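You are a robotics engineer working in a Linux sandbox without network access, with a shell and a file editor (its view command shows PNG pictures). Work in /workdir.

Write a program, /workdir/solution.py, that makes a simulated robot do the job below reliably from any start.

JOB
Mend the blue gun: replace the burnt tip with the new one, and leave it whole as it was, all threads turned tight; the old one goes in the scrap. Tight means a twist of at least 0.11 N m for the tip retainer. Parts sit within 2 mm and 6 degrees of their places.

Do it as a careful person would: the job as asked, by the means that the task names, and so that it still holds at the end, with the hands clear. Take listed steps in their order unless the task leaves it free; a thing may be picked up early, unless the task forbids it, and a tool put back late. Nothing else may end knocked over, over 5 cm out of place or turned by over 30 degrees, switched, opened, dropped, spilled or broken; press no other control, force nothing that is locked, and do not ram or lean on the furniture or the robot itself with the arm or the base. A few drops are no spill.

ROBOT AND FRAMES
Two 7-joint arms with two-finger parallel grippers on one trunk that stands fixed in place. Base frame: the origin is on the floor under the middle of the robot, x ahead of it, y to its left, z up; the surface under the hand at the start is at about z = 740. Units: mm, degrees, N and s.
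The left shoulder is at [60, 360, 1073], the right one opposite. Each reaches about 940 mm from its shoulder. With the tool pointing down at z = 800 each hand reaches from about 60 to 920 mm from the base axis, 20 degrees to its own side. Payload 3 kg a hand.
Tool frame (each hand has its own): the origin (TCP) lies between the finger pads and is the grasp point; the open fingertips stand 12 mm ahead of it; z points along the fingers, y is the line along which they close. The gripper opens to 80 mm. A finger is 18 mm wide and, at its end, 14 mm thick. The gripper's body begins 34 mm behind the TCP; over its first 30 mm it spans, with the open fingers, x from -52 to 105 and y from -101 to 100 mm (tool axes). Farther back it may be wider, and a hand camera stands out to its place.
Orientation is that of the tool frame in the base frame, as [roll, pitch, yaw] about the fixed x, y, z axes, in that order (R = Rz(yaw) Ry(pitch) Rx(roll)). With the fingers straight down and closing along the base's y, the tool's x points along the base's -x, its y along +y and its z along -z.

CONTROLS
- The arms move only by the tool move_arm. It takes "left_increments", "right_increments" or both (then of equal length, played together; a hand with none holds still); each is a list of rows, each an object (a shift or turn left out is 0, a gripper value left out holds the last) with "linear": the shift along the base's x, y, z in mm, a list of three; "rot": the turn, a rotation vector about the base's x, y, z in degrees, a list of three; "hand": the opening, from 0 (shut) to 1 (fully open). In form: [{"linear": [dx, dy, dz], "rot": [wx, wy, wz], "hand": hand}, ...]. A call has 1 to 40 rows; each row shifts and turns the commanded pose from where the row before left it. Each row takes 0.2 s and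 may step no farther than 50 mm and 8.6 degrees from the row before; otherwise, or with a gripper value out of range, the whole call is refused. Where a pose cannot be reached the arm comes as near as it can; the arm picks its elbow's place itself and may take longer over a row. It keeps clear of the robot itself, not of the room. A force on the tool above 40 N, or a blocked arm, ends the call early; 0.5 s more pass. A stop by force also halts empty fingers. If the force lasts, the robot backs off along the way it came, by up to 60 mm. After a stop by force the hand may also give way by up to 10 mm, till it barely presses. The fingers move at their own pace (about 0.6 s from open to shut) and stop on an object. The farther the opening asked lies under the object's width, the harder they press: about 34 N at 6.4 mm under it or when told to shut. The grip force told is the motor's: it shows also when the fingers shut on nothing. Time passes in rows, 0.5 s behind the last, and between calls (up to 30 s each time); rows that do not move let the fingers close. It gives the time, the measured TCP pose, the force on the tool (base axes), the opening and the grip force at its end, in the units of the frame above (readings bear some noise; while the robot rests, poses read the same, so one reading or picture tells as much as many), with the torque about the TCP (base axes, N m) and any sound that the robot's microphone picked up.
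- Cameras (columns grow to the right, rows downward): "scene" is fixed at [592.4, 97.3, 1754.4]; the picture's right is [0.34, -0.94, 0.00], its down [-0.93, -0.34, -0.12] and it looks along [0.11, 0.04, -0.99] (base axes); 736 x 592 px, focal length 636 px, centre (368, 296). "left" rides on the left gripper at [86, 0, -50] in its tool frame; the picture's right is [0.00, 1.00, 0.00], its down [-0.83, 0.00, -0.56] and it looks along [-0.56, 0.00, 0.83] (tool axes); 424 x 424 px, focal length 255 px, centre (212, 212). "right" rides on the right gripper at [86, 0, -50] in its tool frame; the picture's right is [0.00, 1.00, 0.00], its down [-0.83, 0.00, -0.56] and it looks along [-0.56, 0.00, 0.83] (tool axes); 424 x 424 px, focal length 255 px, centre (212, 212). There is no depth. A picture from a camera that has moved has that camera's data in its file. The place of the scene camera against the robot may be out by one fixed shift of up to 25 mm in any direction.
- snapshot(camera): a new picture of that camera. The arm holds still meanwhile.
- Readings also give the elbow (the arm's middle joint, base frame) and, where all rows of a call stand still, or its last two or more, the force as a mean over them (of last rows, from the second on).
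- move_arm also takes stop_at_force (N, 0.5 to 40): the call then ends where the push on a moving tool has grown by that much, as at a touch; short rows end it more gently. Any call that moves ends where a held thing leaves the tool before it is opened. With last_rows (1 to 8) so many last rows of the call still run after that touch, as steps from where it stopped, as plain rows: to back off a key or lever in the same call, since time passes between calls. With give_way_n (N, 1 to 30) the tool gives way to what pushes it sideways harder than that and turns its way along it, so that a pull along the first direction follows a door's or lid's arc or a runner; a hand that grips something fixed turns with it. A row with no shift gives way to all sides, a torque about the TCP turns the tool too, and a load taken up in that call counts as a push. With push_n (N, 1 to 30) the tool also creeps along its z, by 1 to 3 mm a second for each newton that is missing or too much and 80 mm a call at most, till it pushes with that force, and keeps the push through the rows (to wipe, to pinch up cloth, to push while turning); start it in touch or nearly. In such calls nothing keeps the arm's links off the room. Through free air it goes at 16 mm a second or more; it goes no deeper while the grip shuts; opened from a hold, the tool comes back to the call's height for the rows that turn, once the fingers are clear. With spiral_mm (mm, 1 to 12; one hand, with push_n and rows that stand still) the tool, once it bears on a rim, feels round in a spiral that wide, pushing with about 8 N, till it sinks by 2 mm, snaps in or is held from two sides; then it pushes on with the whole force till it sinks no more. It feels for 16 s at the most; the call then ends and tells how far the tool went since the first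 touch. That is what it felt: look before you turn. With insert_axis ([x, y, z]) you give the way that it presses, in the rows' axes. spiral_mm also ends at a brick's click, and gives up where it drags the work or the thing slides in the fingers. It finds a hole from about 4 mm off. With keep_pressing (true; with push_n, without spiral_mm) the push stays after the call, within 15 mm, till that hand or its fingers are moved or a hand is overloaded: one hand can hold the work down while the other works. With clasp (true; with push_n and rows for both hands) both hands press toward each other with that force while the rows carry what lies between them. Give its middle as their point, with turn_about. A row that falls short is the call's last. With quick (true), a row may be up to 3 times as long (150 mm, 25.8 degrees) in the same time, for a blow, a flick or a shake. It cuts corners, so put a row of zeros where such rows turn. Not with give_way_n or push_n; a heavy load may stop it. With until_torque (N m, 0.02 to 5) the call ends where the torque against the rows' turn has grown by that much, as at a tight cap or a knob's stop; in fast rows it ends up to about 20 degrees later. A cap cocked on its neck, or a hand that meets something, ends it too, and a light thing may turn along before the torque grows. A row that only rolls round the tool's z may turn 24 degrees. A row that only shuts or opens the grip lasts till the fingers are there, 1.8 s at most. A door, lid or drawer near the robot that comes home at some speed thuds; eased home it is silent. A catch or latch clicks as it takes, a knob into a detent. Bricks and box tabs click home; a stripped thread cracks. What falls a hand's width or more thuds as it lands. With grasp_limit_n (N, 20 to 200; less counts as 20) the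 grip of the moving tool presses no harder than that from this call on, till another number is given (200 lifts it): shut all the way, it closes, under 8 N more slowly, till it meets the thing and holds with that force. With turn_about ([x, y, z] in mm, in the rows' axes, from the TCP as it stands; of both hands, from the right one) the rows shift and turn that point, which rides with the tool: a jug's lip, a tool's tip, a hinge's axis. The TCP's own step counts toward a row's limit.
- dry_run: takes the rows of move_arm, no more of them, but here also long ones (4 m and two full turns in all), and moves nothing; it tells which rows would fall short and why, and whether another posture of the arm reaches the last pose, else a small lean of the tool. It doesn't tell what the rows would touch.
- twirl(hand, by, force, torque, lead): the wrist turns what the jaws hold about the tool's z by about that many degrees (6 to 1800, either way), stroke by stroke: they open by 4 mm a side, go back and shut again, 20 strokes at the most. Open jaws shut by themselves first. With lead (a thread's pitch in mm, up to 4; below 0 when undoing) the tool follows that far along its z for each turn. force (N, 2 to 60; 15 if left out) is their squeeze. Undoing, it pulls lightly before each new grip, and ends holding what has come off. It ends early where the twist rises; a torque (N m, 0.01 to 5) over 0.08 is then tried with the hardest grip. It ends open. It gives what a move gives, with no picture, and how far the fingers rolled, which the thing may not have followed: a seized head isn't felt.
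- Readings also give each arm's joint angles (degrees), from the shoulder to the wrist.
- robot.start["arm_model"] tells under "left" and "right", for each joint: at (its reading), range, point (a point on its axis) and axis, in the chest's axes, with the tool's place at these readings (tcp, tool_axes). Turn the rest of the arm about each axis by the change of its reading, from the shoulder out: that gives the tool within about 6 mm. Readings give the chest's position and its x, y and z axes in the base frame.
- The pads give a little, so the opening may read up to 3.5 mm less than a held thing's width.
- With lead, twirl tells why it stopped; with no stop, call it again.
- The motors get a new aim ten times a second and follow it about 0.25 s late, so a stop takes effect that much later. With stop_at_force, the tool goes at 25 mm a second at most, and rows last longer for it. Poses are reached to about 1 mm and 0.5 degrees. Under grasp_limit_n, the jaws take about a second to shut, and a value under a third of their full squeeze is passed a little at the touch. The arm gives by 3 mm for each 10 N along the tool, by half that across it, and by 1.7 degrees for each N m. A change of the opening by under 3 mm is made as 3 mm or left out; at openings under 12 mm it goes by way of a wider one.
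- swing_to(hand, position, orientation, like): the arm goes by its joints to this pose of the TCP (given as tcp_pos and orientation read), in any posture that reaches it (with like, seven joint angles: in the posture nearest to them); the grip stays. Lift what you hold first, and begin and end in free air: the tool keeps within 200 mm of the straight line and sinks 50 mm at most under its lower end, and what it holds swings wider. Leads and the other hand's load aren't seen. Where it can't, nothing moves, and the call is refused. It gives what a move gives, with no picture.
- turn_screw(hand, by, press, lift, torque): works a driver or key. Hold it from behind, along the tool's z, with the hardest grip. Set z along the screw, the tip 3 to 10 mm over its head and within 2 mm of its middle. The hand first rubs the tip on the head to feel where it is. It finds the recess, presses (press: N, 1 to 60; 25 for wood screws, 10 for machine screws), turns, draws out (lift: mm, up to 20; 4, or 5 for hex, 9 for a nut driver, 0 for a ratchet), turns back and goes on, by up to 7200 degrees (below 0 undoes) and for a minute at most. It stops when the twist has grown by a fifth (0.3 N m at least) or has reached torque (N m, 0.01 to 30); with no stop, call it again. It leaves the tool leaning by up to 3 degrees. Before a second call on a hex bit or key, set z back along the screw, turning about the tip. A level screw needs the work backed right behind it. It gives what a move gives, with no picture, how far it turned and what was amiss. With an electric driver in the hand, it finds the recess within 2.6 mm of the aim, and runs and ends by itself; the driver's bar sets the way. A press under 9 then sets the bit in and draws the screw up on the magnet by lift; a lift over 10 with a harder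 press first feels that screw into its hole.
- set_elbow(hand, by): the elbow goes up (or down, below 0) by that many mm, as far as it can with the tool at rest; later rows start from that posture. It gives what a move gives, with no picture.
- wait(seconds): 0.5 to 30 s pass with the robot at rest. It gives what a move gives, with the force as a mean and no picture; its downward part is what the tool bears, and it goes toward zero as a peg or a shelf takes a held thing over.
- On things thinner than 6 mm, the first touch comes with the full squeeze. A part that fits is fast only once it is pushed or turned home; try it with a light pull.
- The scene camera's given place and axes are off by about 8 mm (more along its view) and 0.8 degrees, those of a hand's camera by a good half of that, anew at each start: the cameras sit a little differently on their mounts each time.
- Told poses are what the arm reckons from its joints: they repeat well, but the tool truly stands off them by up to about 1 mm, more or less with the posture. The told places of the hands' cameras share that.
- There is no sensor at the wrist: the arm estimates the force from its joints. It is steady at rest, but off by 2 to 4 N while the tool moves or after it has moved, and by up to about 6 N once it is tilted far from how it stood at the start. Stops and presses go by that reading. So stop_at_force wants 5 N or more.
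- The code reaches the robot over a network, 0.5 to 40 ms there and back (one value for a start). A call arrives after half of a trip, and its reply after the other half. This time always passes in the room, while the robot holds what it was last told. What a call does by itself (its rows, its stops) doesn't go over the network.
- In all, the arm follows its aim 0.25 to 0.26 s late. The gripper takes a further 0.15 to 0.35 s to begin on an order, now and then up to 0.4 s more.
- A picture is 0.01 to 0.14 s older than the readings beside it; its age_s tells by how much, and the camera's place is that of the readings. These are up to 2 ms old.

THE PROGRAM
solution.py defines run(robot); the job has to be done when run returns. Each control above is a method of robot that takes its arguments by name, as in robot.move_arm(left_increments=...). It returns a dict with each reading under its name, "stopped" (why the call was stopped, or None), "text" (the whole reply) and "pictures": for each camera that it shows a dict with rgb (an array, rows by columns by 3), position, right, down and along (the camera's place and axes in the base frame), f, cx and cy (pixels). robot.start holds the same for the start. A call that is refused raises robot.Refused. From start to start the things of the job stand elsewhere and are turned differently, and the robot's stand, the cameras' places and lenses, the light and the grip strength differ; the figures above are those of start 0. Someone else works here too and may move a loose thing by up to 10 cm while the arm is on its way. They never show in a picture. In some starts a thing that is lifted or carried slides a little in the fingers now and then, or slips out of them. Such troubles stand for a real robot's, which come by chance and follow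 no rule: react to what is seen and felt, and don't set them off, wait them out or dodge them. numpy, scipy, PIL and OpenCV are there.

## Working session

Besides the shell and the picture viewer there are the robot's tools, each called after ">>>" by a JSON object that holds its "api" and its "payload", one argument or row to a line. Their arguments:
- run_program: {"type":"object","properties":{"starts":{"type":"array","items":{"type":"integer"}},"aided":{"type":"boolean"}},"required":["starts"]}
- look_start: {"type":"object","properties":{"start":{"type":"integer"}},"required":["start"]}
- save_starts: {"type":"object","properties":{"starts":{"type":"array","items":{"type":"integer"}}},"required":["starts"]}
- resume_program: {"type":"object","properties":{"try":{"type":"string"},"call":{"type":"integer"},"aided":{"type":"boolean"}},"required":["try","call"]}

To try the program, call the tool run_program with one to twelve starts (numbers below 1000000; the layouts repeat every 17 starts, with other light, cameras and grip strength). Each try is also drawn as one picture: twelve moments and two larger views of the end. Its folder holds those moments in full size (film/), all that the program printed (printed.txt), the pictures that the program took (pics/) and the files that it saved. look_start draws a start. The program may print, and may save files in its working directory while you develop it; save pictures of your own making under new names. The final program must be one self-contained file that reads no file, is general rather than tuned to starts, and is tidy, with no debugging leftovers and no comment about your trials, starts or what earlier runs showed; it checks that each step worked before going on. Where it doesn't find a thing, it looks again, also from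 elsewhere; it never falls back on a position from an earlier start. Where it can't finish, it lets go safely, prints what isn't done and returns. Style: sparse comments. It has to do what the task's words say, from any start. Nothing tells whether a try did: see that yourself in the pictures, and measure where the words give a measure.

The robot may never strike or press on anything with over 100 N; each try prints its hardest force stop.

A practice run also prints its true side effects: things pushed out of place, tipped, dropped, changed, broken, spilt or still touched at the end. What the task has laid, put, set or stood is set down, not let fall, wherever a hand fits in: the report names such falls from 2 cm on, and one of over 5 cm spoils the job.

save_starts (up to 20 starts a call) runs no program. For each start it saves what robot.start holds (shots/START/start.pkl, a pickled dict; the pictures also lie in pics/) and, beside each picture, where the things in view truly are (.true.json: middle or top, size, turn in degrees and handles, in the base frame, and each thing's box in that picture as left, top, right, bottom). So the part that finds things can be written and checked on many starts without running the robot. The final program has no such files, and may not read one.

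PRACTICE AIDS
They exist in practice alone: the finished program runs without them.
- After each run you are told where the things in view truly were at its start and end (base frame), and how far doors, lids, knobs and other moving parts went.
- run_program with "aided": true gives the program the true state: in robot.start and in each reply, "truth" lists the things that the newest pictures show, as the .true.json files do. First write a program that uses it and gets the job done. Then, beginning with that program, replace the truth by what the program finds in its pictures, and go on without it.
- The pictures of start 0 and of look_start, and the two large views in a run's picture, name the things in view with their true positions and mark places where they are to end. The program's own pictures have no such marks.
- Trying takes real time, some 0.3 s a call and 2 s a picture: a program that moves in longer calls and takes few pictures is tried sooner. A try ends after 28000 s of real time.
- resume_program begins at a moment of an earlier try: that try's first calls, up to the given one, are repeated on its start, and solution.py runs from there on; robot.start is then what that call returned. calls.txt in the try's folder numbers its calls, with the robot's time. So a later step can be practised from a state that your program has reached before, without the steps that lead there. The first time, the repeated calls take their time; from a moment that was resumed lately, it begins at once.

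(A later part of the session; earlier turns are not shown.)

View /workdir/m1.png

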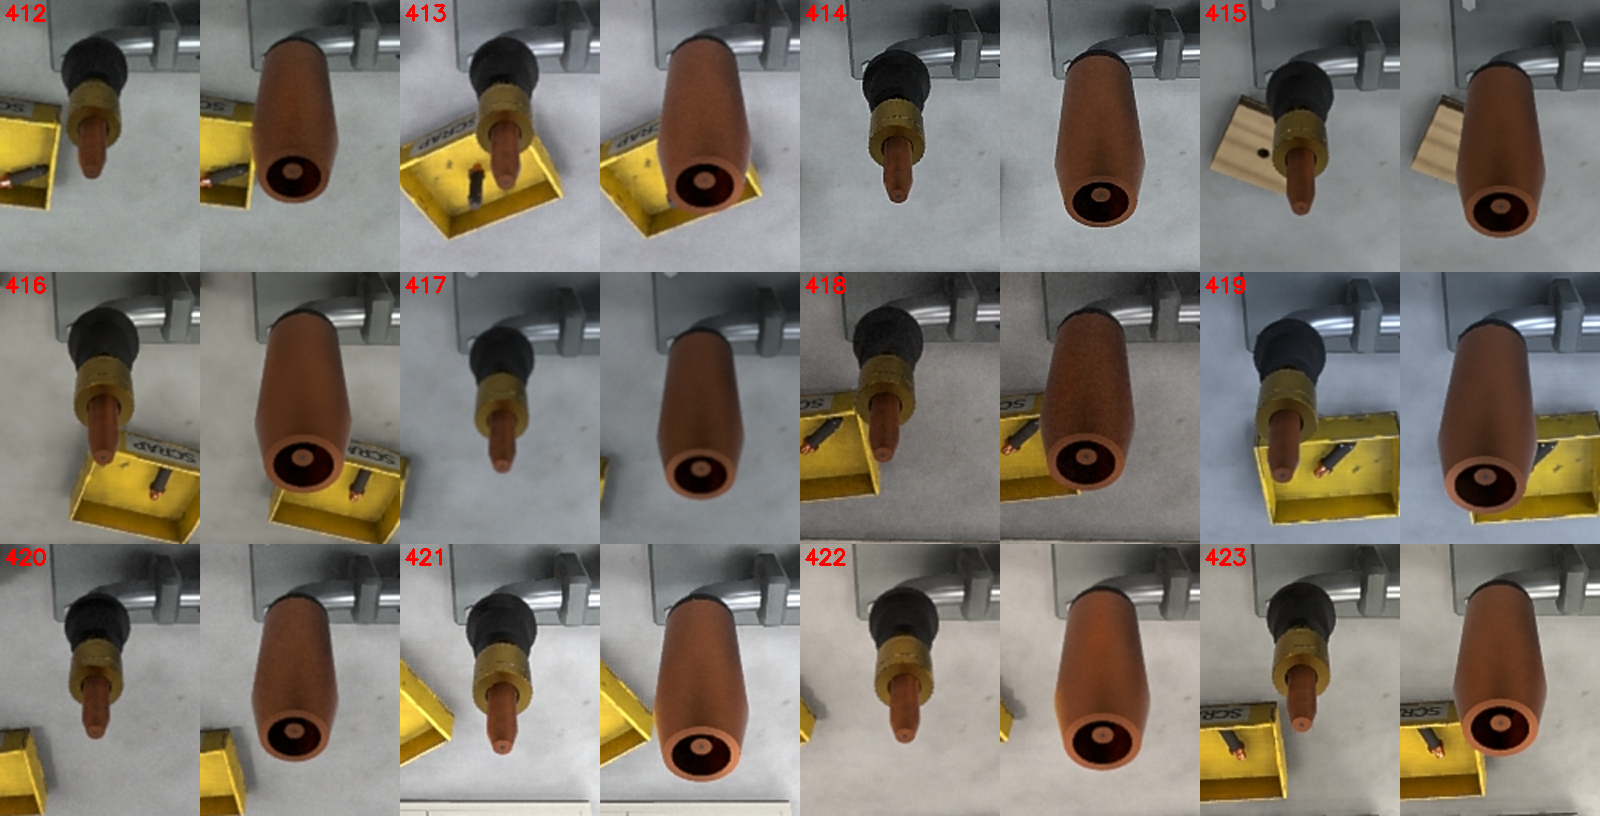

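View /workdir/m.png

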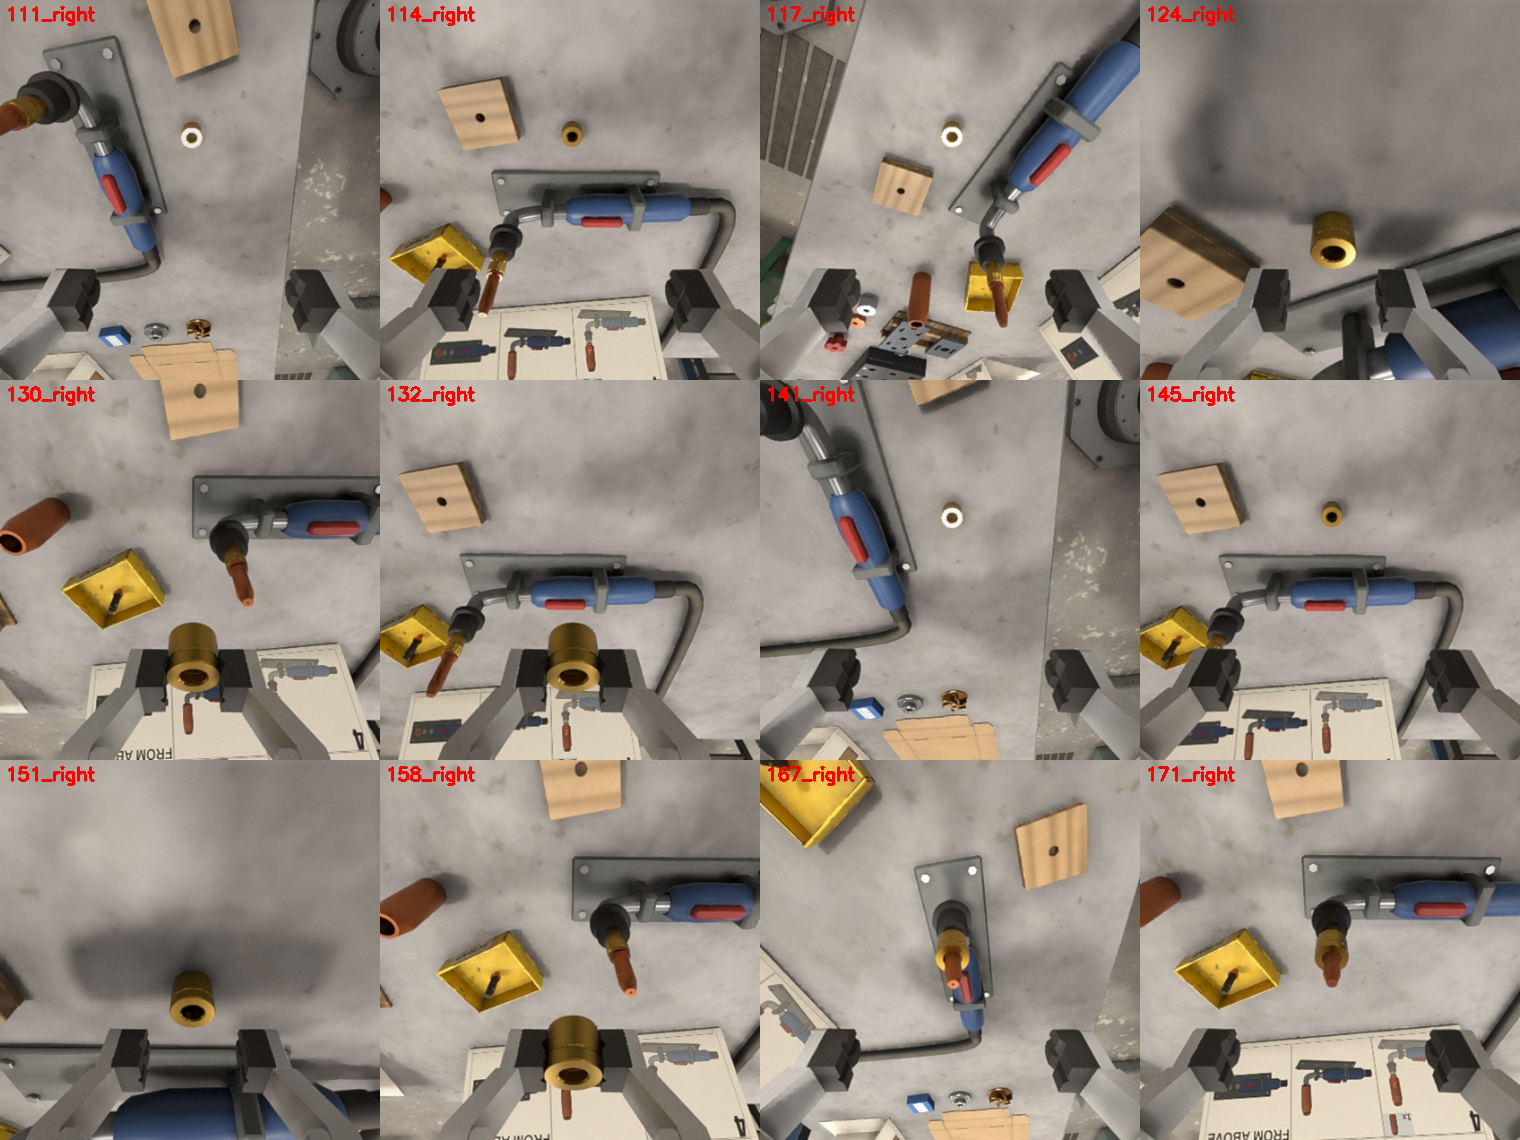

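>>> {"api": "run_program", "payload": {
  "starts": [424,425,426,427,428,531,633,735,839,943,1049,1152],
  "aided": false
}}

```text
start 424: the program ran to its end; ended at 443 s after 174 calls; force stops 0; side effects: none; picture: runs/026_start424/film.png
truly, at the start (base frame, mm): new tip middle [759.0, -66.0, 761.0], turned 67.0 degrees; tip retainer middle [730.0, 90.0, 856.0], turned -90.0 degrees; gas nozzle middle [730.0, 90.0, 856.0], turned -90.0 degrees; burnt tip middle [730.0, 90.0, 869.0], turned -90.0 degrees; scrap top [830.0, -14.0, 744.0], turned 80.0 degrees; turned boss middle [680.0, -200.0, 751.0], turned -90.0 degrees; tip holder middle [663.0, 15.0, 747.0], turned -109.0 degrees; copper clamp pad middle [680.0, -280.0, 745.0], turned -90.0 degrees; bronze impeller middle [700.0, 570.0, 749.0], turned -90.0 degrees
truly, at the end (base frame, mm): new tip middle [730.0, 90.0, 869.0], turned -9.0 degrees; tip retainer middle [730.0, 90.0, 856.0], turned -89.0 degrees; gas nozzle middle [730.0, 90.0, 856.0], turned -90.0 degrees; burnt tip middle [823.0, -4.0, 750.0], turned -145.0 degrees; scrap top [829.0, -13.0, 744.0], turned 80.0 degrees; red star knob middle [670.0, -370.0, 753.0], turned -90.0 degrees; bronze impeller middle [700.0, 570.0, 749.0], turned -90.0 degrees
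The gun is mended.

start 425: the program ran to its end; ended at 502 s after 201 calls; force stops 0; side effects: none; picture: runs/026_start425/film.png
truly, at the start (base frame, mm): new tip middle [644.0, 131.0, 761.0], turned -109.0 degrees; tip retainer middle [730.0, 90.0, 856.0], turned -90.0 degrees; gas nozzle middle [730.0, 90.0, 856.0], turned -90.0 degrees; burnt tip middle [730.0, 90.0, 869.0], turned -90.0 degrees; scrap top [871.0, -23.0, 744.0], turned -80.0 degrees; turned boss middle [680.0, -200.0, 751.0], turned -90.0 degrees; copper clamp pad middle [680.0, -280.0, 745.0], turned -90.0 degrees; bronze impeller middle [700.0, 570.0, 749.0], turned -90.0 degrees; foot plate middle [777.0, -255.0, 763.0], turned -90.0 degrees; red star knob middle [670.0, -370.0, 753.0], turned -90.0 degrees; tip holder middle [710.0, -26.0, 747.0], turned -79.0 degrees; steel coupling hub middle [790.0, 570.0, 749.0], turned -70.0 degrees
truly, at the end (base frame, mm): new tip middle [730.0, 90.0, 869.0], turned -109.0 degrees; tip retainer middle [730.0, 90.0, 856.0], turned -62.0 degrees; gas nozzle middle [730.0, 90.0, 856.0], turned -90.0 degrees; burnt tip middle [868.0, -56.0, 750.0], turned 166.0 degrees; scrap top [870.0, -24.0, 744.0], turned -80.0 degrees; red star knob middle [670.0, -370.0, 753.0], turned -90.0 degrees; bronze impeller middle [700.0, 570.0, 749.0], turned -90.0 degrees
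The gun is mended.

start 426: the program ran to its end; ended at 502 s after 199 calls; force stops 0; side effects: none; picture: runs/026_start426/film.png
truly, at the start (base frame, mm): new tip middle [652.0, -103.0, 761.0], turned 128.0 degrees; gas nozzle middle [730.0, 90.0, 856.0], turned -90.0 degrees; scrap top [875.0, -53.0, 744.0], turned -110.0 degrees; turned boss middle [680.0, -200.0, 751.0], turned -90.0 degrees; copper clamp pad middle [680.0, -280.0, 745.0], turned -90.0 degrees; red star knob middle [670.0, -370.0, 753.0], turned -90.0 degrees; foot plate middle [777.0, -255.0, 763.0], turned -90.0 degrees
truly, at the end (base frame, mm): new tip middle [730.0, 90.0, 869.0], turned 128.0 degrees; gas nozzle middle [730.0, 90.0, 856.0], turned -90.0 degrees; burnt tip middle [853.0, -65.0, 750.0], turned -67.0 degrees; scrap top [875.0, -53.0, 744.0], turned -110.0 degrees; red star knob middle [670.0, -370.0, 753.0], turned -90.0 degrees
The gun is mended.

start 427: the program ran to its end; ended at 457 s after 179 calls; force stops 0; side effects: none; picture: runs/026_start427/film.png
truly, at the start (base frame, mm): new tip middle [643.0, -163.0, 761.0], turned -146.0 degrees; gas nozzle middle [780.0, -60.0, 856.0], turned -90.0 degrees; scrap top [882.0, -155.0, 744.0], turned -107.0 degrees; bronze impeller middle [750.0, 420.0, 749.0], turned -90.0 degrees; steel coupling hub middle [840.0, 420.0, 749.0], turned -70.0 degrees
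truly, at the end (base frame, mm): new tip middle [780.0, -60.0, 869.0], turned -147.0 degrees; gas nozzle middle [780.0, -60.0, 856.0], turned -90.0 degrees; burnt tip middle [893.0, -182.0, 750.0], turned -47.0 degrees; scrap top [881.0, -155.0, 744.0], turned -108.0 degrees; red star knob middle [720.0, -520.0, 753.0], turned -90.0 degrees; copper clamp pad middle [730.0, -430.0, 745.0], turned -90.0 degrees
The gun is mended.

start 428: the program ran to its end; ended at 453 s after 172 calls; force stops 0; side effects: none; picture: runs/026_start428/film.png
truly, at the start (base frame, mm): new tip middle [640.0, 70.0, 761.0], turned -18.0 degrees; gas nozzle middle [730.0, -10.0, 856.0], turned -90.0 degrees; scrap top [833.0, -112.0, 744.0], turned -102.0 degrees; turned boss middle [680.0, -300.0, 751.0], turned -90.0 degrees; tip holder middle [652.0, -111.0, 747.0], turned -94.0 degrees; copper clamp pad middle [680.0, -380.0, 745.0], turned -90.0 degrees; foot plate middle [777.0, -355.0, 763.0], turned -90.0 degrees
truly, at the end (base frame, mm): new tip middle [730.0, -10.0, 870.0], turned -18.0 degrees; gas nozzle middle [730.0, -10.0, 856.0], turned -90.0 degrees; burnt tip middle [833.0, -114.0, 765.0], turned -42.0 degrees; scrap top [833.0, -112.0, 744.0], turned -102.0 degrees; red star knob middle [670.0, -470.0, 753.0], turned -90.0 degrees; bronze impeller middle [700.0, 470.0, 749.0], turned -90.0 degrees; copper clamp pad middle [680.0, -380.0, 745.0], turned -90.0 degrees; turned boss middle [680.0, -300.0, 751.0], turned -90.0 degrees
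The gun is mended.

start 531: the program ran to its end; ended at 455 s after 179 calls; force stops 0; side effects: none; picture: runs/026_start531/film.png
truly, at the start (base frame, mm): new tip middle [715.0, 11.0, 761.0], turned -28.0 degrees; tip retainer middle [730.0, 90.0, 856.0], turned -90.0 degrees; gas nozzle middle [730.0, 90.0, 856.0], turned -90.0 degrees; burnt tip middle [730.0, 90.0, 869.0], turned -90.0 degrees; scrap top [823.0, 11.0, 744.0], turned -99.0 degrees; turned boss middle [680.0, -200.0, 751.0], turned -90.0 degrees; foot plate middle [777.0, -255.0, 763.0], turned -90.0 degrees; copper clamp pad middle [680.0, -280.0, 745.0], turned -90.0 degrees; red star knob middle [670.0, -370.0, 753.0], turned -90.0 degrees; plate rest middle [825.0, -255.0, 750.0], turned -90.0 degrees; top plate middle [873.0, -255.0, 763.0], turned -90.0 degrees; tip holder middle [603.0, 42.0, 747.0], turned -114.0 degrees; scrap tray middle [823.0, 11.0, 754.0], turned -99.0 degrees
truly, at the end (base frame, mm): new tip middle [730.0, 90.0, 869.0], turned -73.0 degrees; tip retainer middle [730.0, 90.0, 856.0], turned -94.0 degrees; gas nozzle middle [730.0, 90.0, 856.0], turned -90.0 degrees; burnt tip middle [820.0, 38.0, 750.0], turned 15.0 degrees; scrap top [823.0, 11.0, 744.0], turned -99.0 degrees; red star knob middle [670.0, -370.0, 753.0], turned -90.0 degrees; bronze impeller middle [700.0, 570.0, 749.0], turned -90.0 degrees
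The gun is mended.

start 633: the program ran to its end; ended at 466 s after 196 calls; force stops 0; side effects: none; picture: runs/026_start633/film.png
truly, at the start (base frame, mm): new tip middle [715.0, 11.0, 761.0], turned -28.0 degrees; tip retainer middle [730.0, 90.0, 856.0], turned -90.0 degrees; gas nozzle middle [730.0, 90.0, 856.0], turned -90.0 degrees; burnt tip middle [730.0, 90.0, 869.0], turned -90.0 degrees; scrap top [823.0, 11.0, 744.0], turned -99.0 degrees; tip holder middle [603.0, 42.0, 747.0], turned -114.0 degrees; turned boss middle [680.0, -200.0, 751.0], turned -90.0 degrees
truly, at the end (base frame, mm): new tip middle [730.0, 90.0, 869.0], turned -70.0 degrees; tip retainer middle [730.0, 90.0, 856.0], turned -89.0 degrees; gas nozzle middle [730.0, 90.0, 856.0], turned -135.0 degrees; burnt tip middle [817.0, 26.0, 750.0], turned 61.0 degrees; scrap top [822.0, 11.0, 744.0], turned -99.0 degrees; red star knob middle [670.0, -370.0, 753.0], turned -90.0 degrees; bronze impeller middle [700.0, 570.0, 749.0], turned -90.0 degrees
Trying again: the nozzle slipped out of the fingers.
The gun is mended.

start 735: the program ran to its end; ended at 441 s after 172 calls; force stops 0; side effects: none; picture: runs/026_start735/film.png
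truly, at the start (base frame, mm): new tip middle [715.0, 11.0, 761.0], turned -28.0 degrees; tip retainer middle [730.0, 90.0, 856.0], turned -90.0 degrees; gas nozzle middle [730.0, 90.0, 856.0], turned -90.0 degrees; burnt tip middle [730.0, 90.0, 869.0], turned -90.0 degrees; scrap top [823.0, 11.0, 744.0], turned -99.0 degrees; turned boss middle [680.0, -200.0, 751.0], turned -90.0 degrees; copper clamp pad middle [680.0, -280.0, 745.0], turned -90.0 degrees; red star knob middle [670.0, -370.0, 753.0], turned -90.0 degrees; tip holder middle [603.0, 42.0, 747.0], turned -114.0 degrees; foot plate middle [777.0, -255.0, 763.0], turned -90.0 degrees
truly, at the end (base frame, mm): new tip middle [730.0, 90.0, 869.0], turned -72.0 degrees; tip retainer middle [730.0, 90.0, 856.0], turned -80.0 degrees; gas nozzle middle [730.0, 90.0, 856.0], turned -90.0 degrees; burnt tip middle [828.0, 29.0, 750.0], turned 63.0 degrees; scrap top [822.0, 11.0, 744.0], turned -99.0 degrees; red star knob middle [670.0, -370.0, 753.0], turned -90.0 degrees; bronze impeller middle [700.0, 570.0, 749.0], turned -90.0 degrees
Trying again: the burnt tip slipped out of the fingers.
The gun is mended.

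start 839: the program ran to its end; ended at 462 s after 175 calls; force stops 0; side effects: none; picture: runs/026_start839/film.png
truly, at the start (base frame, mm): new tip middle [620.0, 32.0, 761.0], turned -161.0 degrees; gas nozzle middle [730.0, -10.0, 856.0], turned -90.0 degrees; scrap top [869.0, -151.0, 744.0], turned -101.0 degrees; tip holder middle [633.0, -158.0, 747.0], turned -75.0 degrees; turned boss middle [680.0, -300.0, 751.0], turned -90.0 degrees
truly, at the end (base frame, mm): new tip middle [730.0, -10.0, 869.0], turned -162.0 degrees; gas nozzle middle [730.0, -10.0, 856.0], turned -90.0 degrees; burnt tip middle [858.0, -183.0, 750.0], turned 113.0 degrees; scrap top [868.0, -151.0, 744.0], turned -101.0 degrees; red star knob middle [670.0, -470.0, 753.0], turned -90.0 degrees; bronze impeller middle [700.0, 470.0, 749.0], turned -90.0 degrees; copper clamp pad middle [680.0, -380.0, 745.0], turned -90.0 degrees; turned boss middle [680.0, -300.0, 751.0], turned -90.0 degrees
The gun is mended.

start 943: the program ran to its end; ended at 450 s after 183 calls; force stops 0; side effects: none; picture: runs/026_start943/film.png
truly, at the start (base frame, mm): new tip middle [788.0, -58.0, 761.0], turned -114.0 degrees; gas nozzle middle [730.0, 90.0, 856.0], turned -90.0 degrees; burnt tip middle [730.0, 90.0, 869.0], turned -90.0 degrees; scrap top [885.0, 124.0, 744.0], turned -108.0 degrees; turned boss middle [680.0, -200.0, 751.0], turned -90.0 degrees; copper clamp pad middle [680.0, -280.0, 745.0], turned -90.0 degrees; red star knob middle [670.0, -370.0, 753.0], turned -90.0 degrees; foot plate middle [777.0, -255.0, 763.0], turned -90.0 degrees
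truly, at the end (base frame, mm): new tip middle [730.0, 90.0, 869.0], turned -173.0 degrees; gas nozzle middle [730.0, 90.0, 856.0], turned -90.0 degrees; burnt tip middle [880.0, 136.0, 750.0], turned -103.0 degrees; scrap top [885.0, 124.0, 744.0], turned -108.0 degrees; red star knob middle [670.0, -370.0, 753.0], turned -90.0 degrees
The gun is mended.

start 1049: the program ran to its end; ended at 463 s after 177 calls; force stops 0; side effects: none; picture: runs/026_start1049/film.png
truly, at the start (base frame, mm): new tip middle [579.0, -163.0, 761.0], turned 41.0 degrees; gas nozzle middle [730.0, -110.0, 856.0], turned -90.0 degrees; burnt tip middle [730.0, -110.0, 869.0], turned -90.0 degrees; scrap top [908.0, -210.0, 744.0], turned -83.0 degrees; turned boss middle [680.0, -400.0, 751.0], turned -90.0 degrees; copper clamp pad middle [680.0, -480.0, 745.0], turned -90.0 degrees
truly, at the end (base frame, mm): new tip middle [730.0, -110.0, 869.0], turned -49.0 degrees; gas nozzle middle [730.0, -110.0, 856.0], turned -90.0 degrees; burnt tip middle [898.0, -216.0, 750.0], turned -75.0 degrees; scrap top [908.0, -210.0, 744.0], turned -83.0 degrees; red star knob middle [670.0, -570.0, 753.0], turned -90.0 degrees; copper clamp pad middle [680.0, -480.0, 745.0], turned -90.0 degrees; turned boss middle [680.0, -400.0, 751.0], turned -90.0 degrees; bronze impeller middle [700.0, 370.0, 749.0], turned -90.0 degrees
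The gun is mended.

start 1152: the program ran to its end; ended at 678 s after 304 calls; force stops 0; side effects: none; picture: runs/026_start1152/film.png
truly, at the start (base frame, mm): new tip middle [796.0, -157.0, 761.0], turned -123.0 degrees; gas nozzle middle [730.0, 90.0, 856.0], turned -90.0 degrees; scrap top [837.0, -8.0, 744.0], turned -56.0 degrees; turned boss middle [680.0, -200.0, 751.0], turned -90.0 degrees; copper clamp pad middle [680.0, -280.0, 745.0], turned -90.0 degrees; red star knob middle [670.0, -370.0, 753.0], turned -90.0 degrees; tip holder middle [696.0, -66.0, 747.0], turned -106.0 degrees; foot plate middle [777.0, -255.0, 763.0], turned -90.0 degrees
truly, at the end (base frame, mm): new tip middle [730.0, 90.0, 869.0], turned 12.0 degrees; gas nozzle middle [730.0, 90.0, 856.0], turned -90.0 degrees; burnt tip middle [838.0, 7.0, 750.0], turned 71.0 degrees; scrap top [837.0, -8.0, 744.0], turned -56.0 degrees; red star knob middle [670.0, -370.0, 753.0], turned -90.0 degrees; bronze impeller middle [700.0, 570.0, 749.0], turned -90.0 degrees
Trying again: the burnt tip slipped out of the fingers.
Trying again: the new tip slipped out of the fingers.
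Trying again: the new tip slipped out of the fingers.
Trying again: the new tip slipped out of the fingers.
The gun is mended.
```

```bash
cd /workdir && md5sum solution.py solution_v8.py && python3 -m py_compile solution.py && wc -l solution.py && grep -nE "open\(|pickle|truth|\.save\(|imwrite|np\.load" solution.py; cat w11.py; python3 w11.py 026; ls -la m1.png; ls
```

```text
77dea3862cdfb553a58a0d99d5085410  solution.py
77dea3862cdfb553a58a0d99d5085410  solution_v8.py
1514 solution.py
718:    def open(self, opening):
727:            self.open(wide)
1093:            hand.open(part.width + 20)
1212:            hand.open(opening)
1278:        hand.open(hand.opening + 20)
1327:        hand.open(hand.opening + 12)
1384:                    hand.open(part.width + 20)
1428:                hand.open(part.width + 20)
1444:        hand.open(part.width + 20)
import glob,cv2,numpy as np,sys,os,json,re
rows=[]
for d in sorted(glob.glob(f'runs/{sys.argv[1]}_start*')):
    fs=sorted(glob.glob(d+'/pics/*.png'),key=lambda f:int(os.path.basename(f).split('_')[0]))
    calls=[l.split() for l in open(d+'/calls.txt')]
    names=[c[3] for c in calls if len(c)>3]
    last=max(i for i,n in enumerate(names) if n=='twirl')
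    k=sum(n=='snapshot' for n in names[:last])+3
    tiles=[]
    for f in (fs[k+1],fs[-1]):
        im=cv2.imread(f); tiles.append(cv2.resize(im[130:300,150:275],(200,272),interpolation=cv2.INTER_CUBIC))
    t=np.hstack(tiles); cv2.putText(t,d.split('start')[1],(4,20),0,0.7,(0,0,255),2); rows.append(t)
rows+=[rows[0]*0]*(-len(rows)%4)
cv2.imwrite('m1.png',np.vstack([np.hstack(rows[i:i+4]) for i in range(0,len(rows),4)]))
-rw-r--r-- 1 agent agent 1552584 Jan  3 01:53 m1.png
__pycache__
ba.py
base.py
brief.sh
drop.py
drop2.py
e1.py
e10.py
e11.py
e12.py
e2.py
e3.py
e4.py
e5.py
e6.py
e7.py
e8.py
e9.py
ed.py
final.py
holds.pkl
holds2.pkl
lg.py
lint.py
m.png
m1.png
mk.sh
mont.py
ov.py
pics
runs
short.py
shots
show.sh
solution.py
solution_v7.py
solution_v8.py
src
src_v1
src_v2
src_v3
src_v4
src_v5
src_v6
src_v7
src_v8
start0
survey.py
t1.py
t2.py
t3.py
t4.py
t5.py
t6.py
t_cal.py
t_cal2.py
tjob.py
tmc.py
tmc2.py
tmount.py
tnom.py
tplan.py
tplan2.py
tv.py
tv2.py
tv3.py
tv4.py
tv5.py
tv6.py
u1.py
u10.py
u11.py
u12.py
u2.py
u3.py
u4.py
u5.py
u6.py
u7.py
u8.py
u9.py
v1.py
v2.py
v3.py
v4.py
v5.py
v6.py
v7.py
v8.py
v9.py
w1.py
w10.py
w11.py
w2.py
w3.py
w4.py
w5.py
w6.py
w7.py
w8.py
w9.py
x1.py
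```

View /workdir/m1.png

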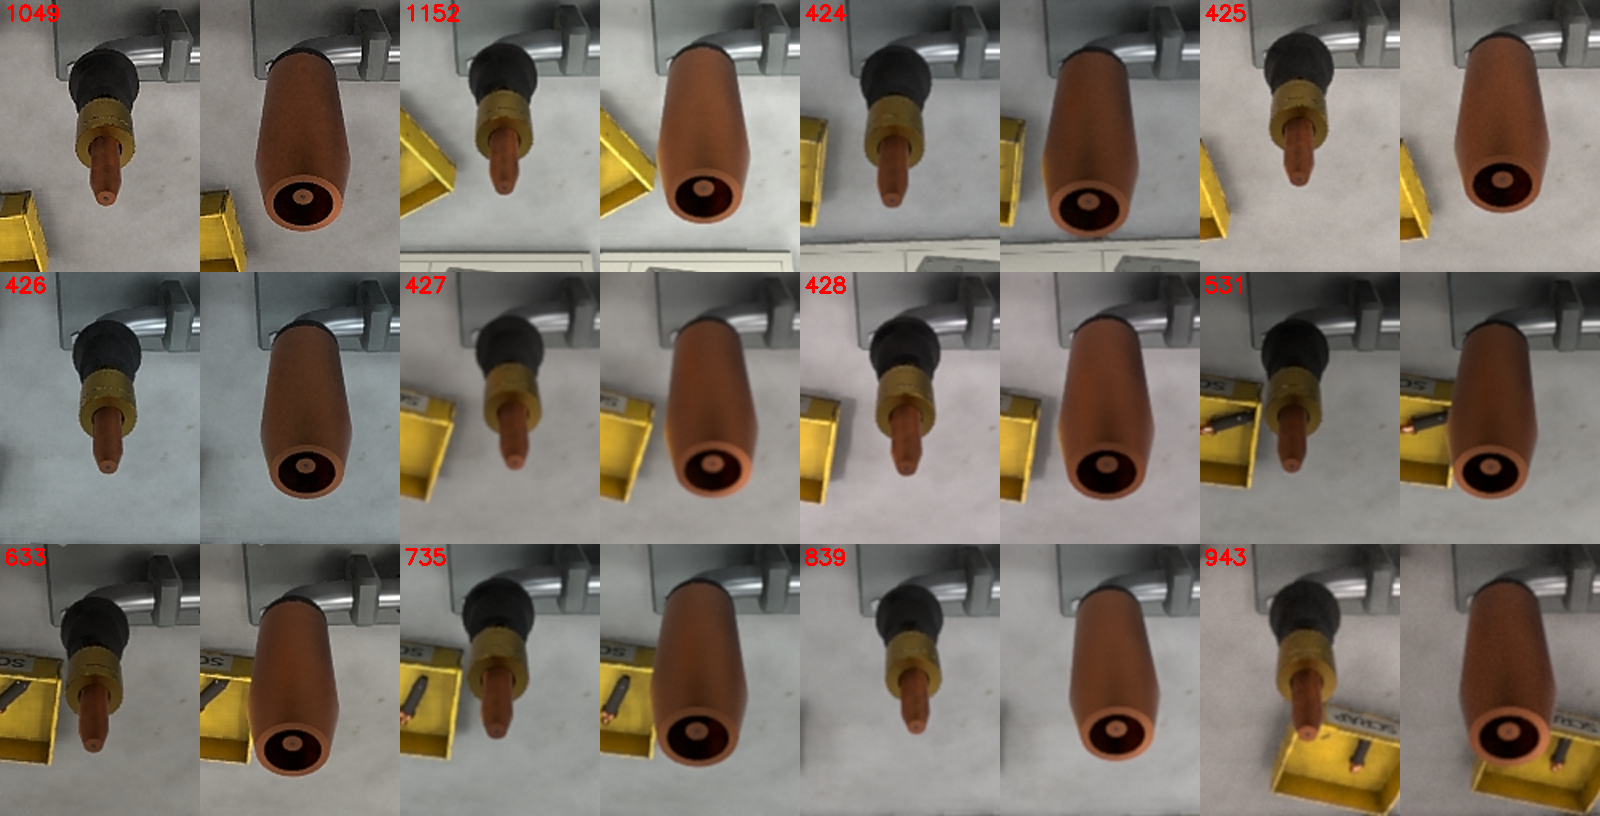

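```bash
cd /workdir && for d in runs/025_start* runs/026_start*; do echo "== $d"; cat $d/printed.txt | head -12; done; ls runs | sed 's/_start.*//' | sort | uniq -c | tail -12; ls runs/026_start633
```

```text
== runs/025_start412
The gun is mended.
== runs/025_start413
The gun is mended.
== runs/025_start414
The gun is mended.
== runs/025_start415
The gun is mended.
== runs/025_start416
The gun is mended.
== runs/025_start417
Trying again: the new tip slipped out of the fingers.
The gun is mended.
== runs/025_start418
Trying again: the new tip slipped out of the fingers.
The gun is mended.
== runs/025_start419
The gun is mended.
== runs/025_start420
The gun is mended.
== runs/025_start421
The gun is mended.
== runs/025_start422
Trying again: the retainer does not go on.
The gun is mended.
== runs/025_start423
The gun is mended.
== runs/026_start1049
The gun is mended.
== runs/026_start1152
Trying again: the burnt tip slipped out of the fingers.
Trying again: the new tip slipped out of the fingers.
Trying again: the new tip slipped out of the fingers.
Trying again: the new tip slipped out of the fingers.
The gun is mended.
== runs/026_start424
The gun is mended.
== runs/026_start425
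The gun is mended.
== runs/026_start426
The gun is mended.
== runs/026_start427
The gun is mended.
== runs/026_start428
The gun is mended.
== runs/026_start531
The gun is mended.
== runs/026_start633
Trying again: the nozzle slipped out of the fingers.
The gun is mended.
== runs/026_start735
Trying again: the burnt tip slipped out of the fingers.
The gun is mended.
== runs/026_start839
The gun is mended.
== runs/026_start943
The gun is mended.
      4 015
      4 016
      8 017
      8 018
      8 019
     12 020
     12 021
     12 022
      1 023
      4 024
     12 025
     12 026
calls.txt
film
film.png
pics
printed.txt
solution.py
```

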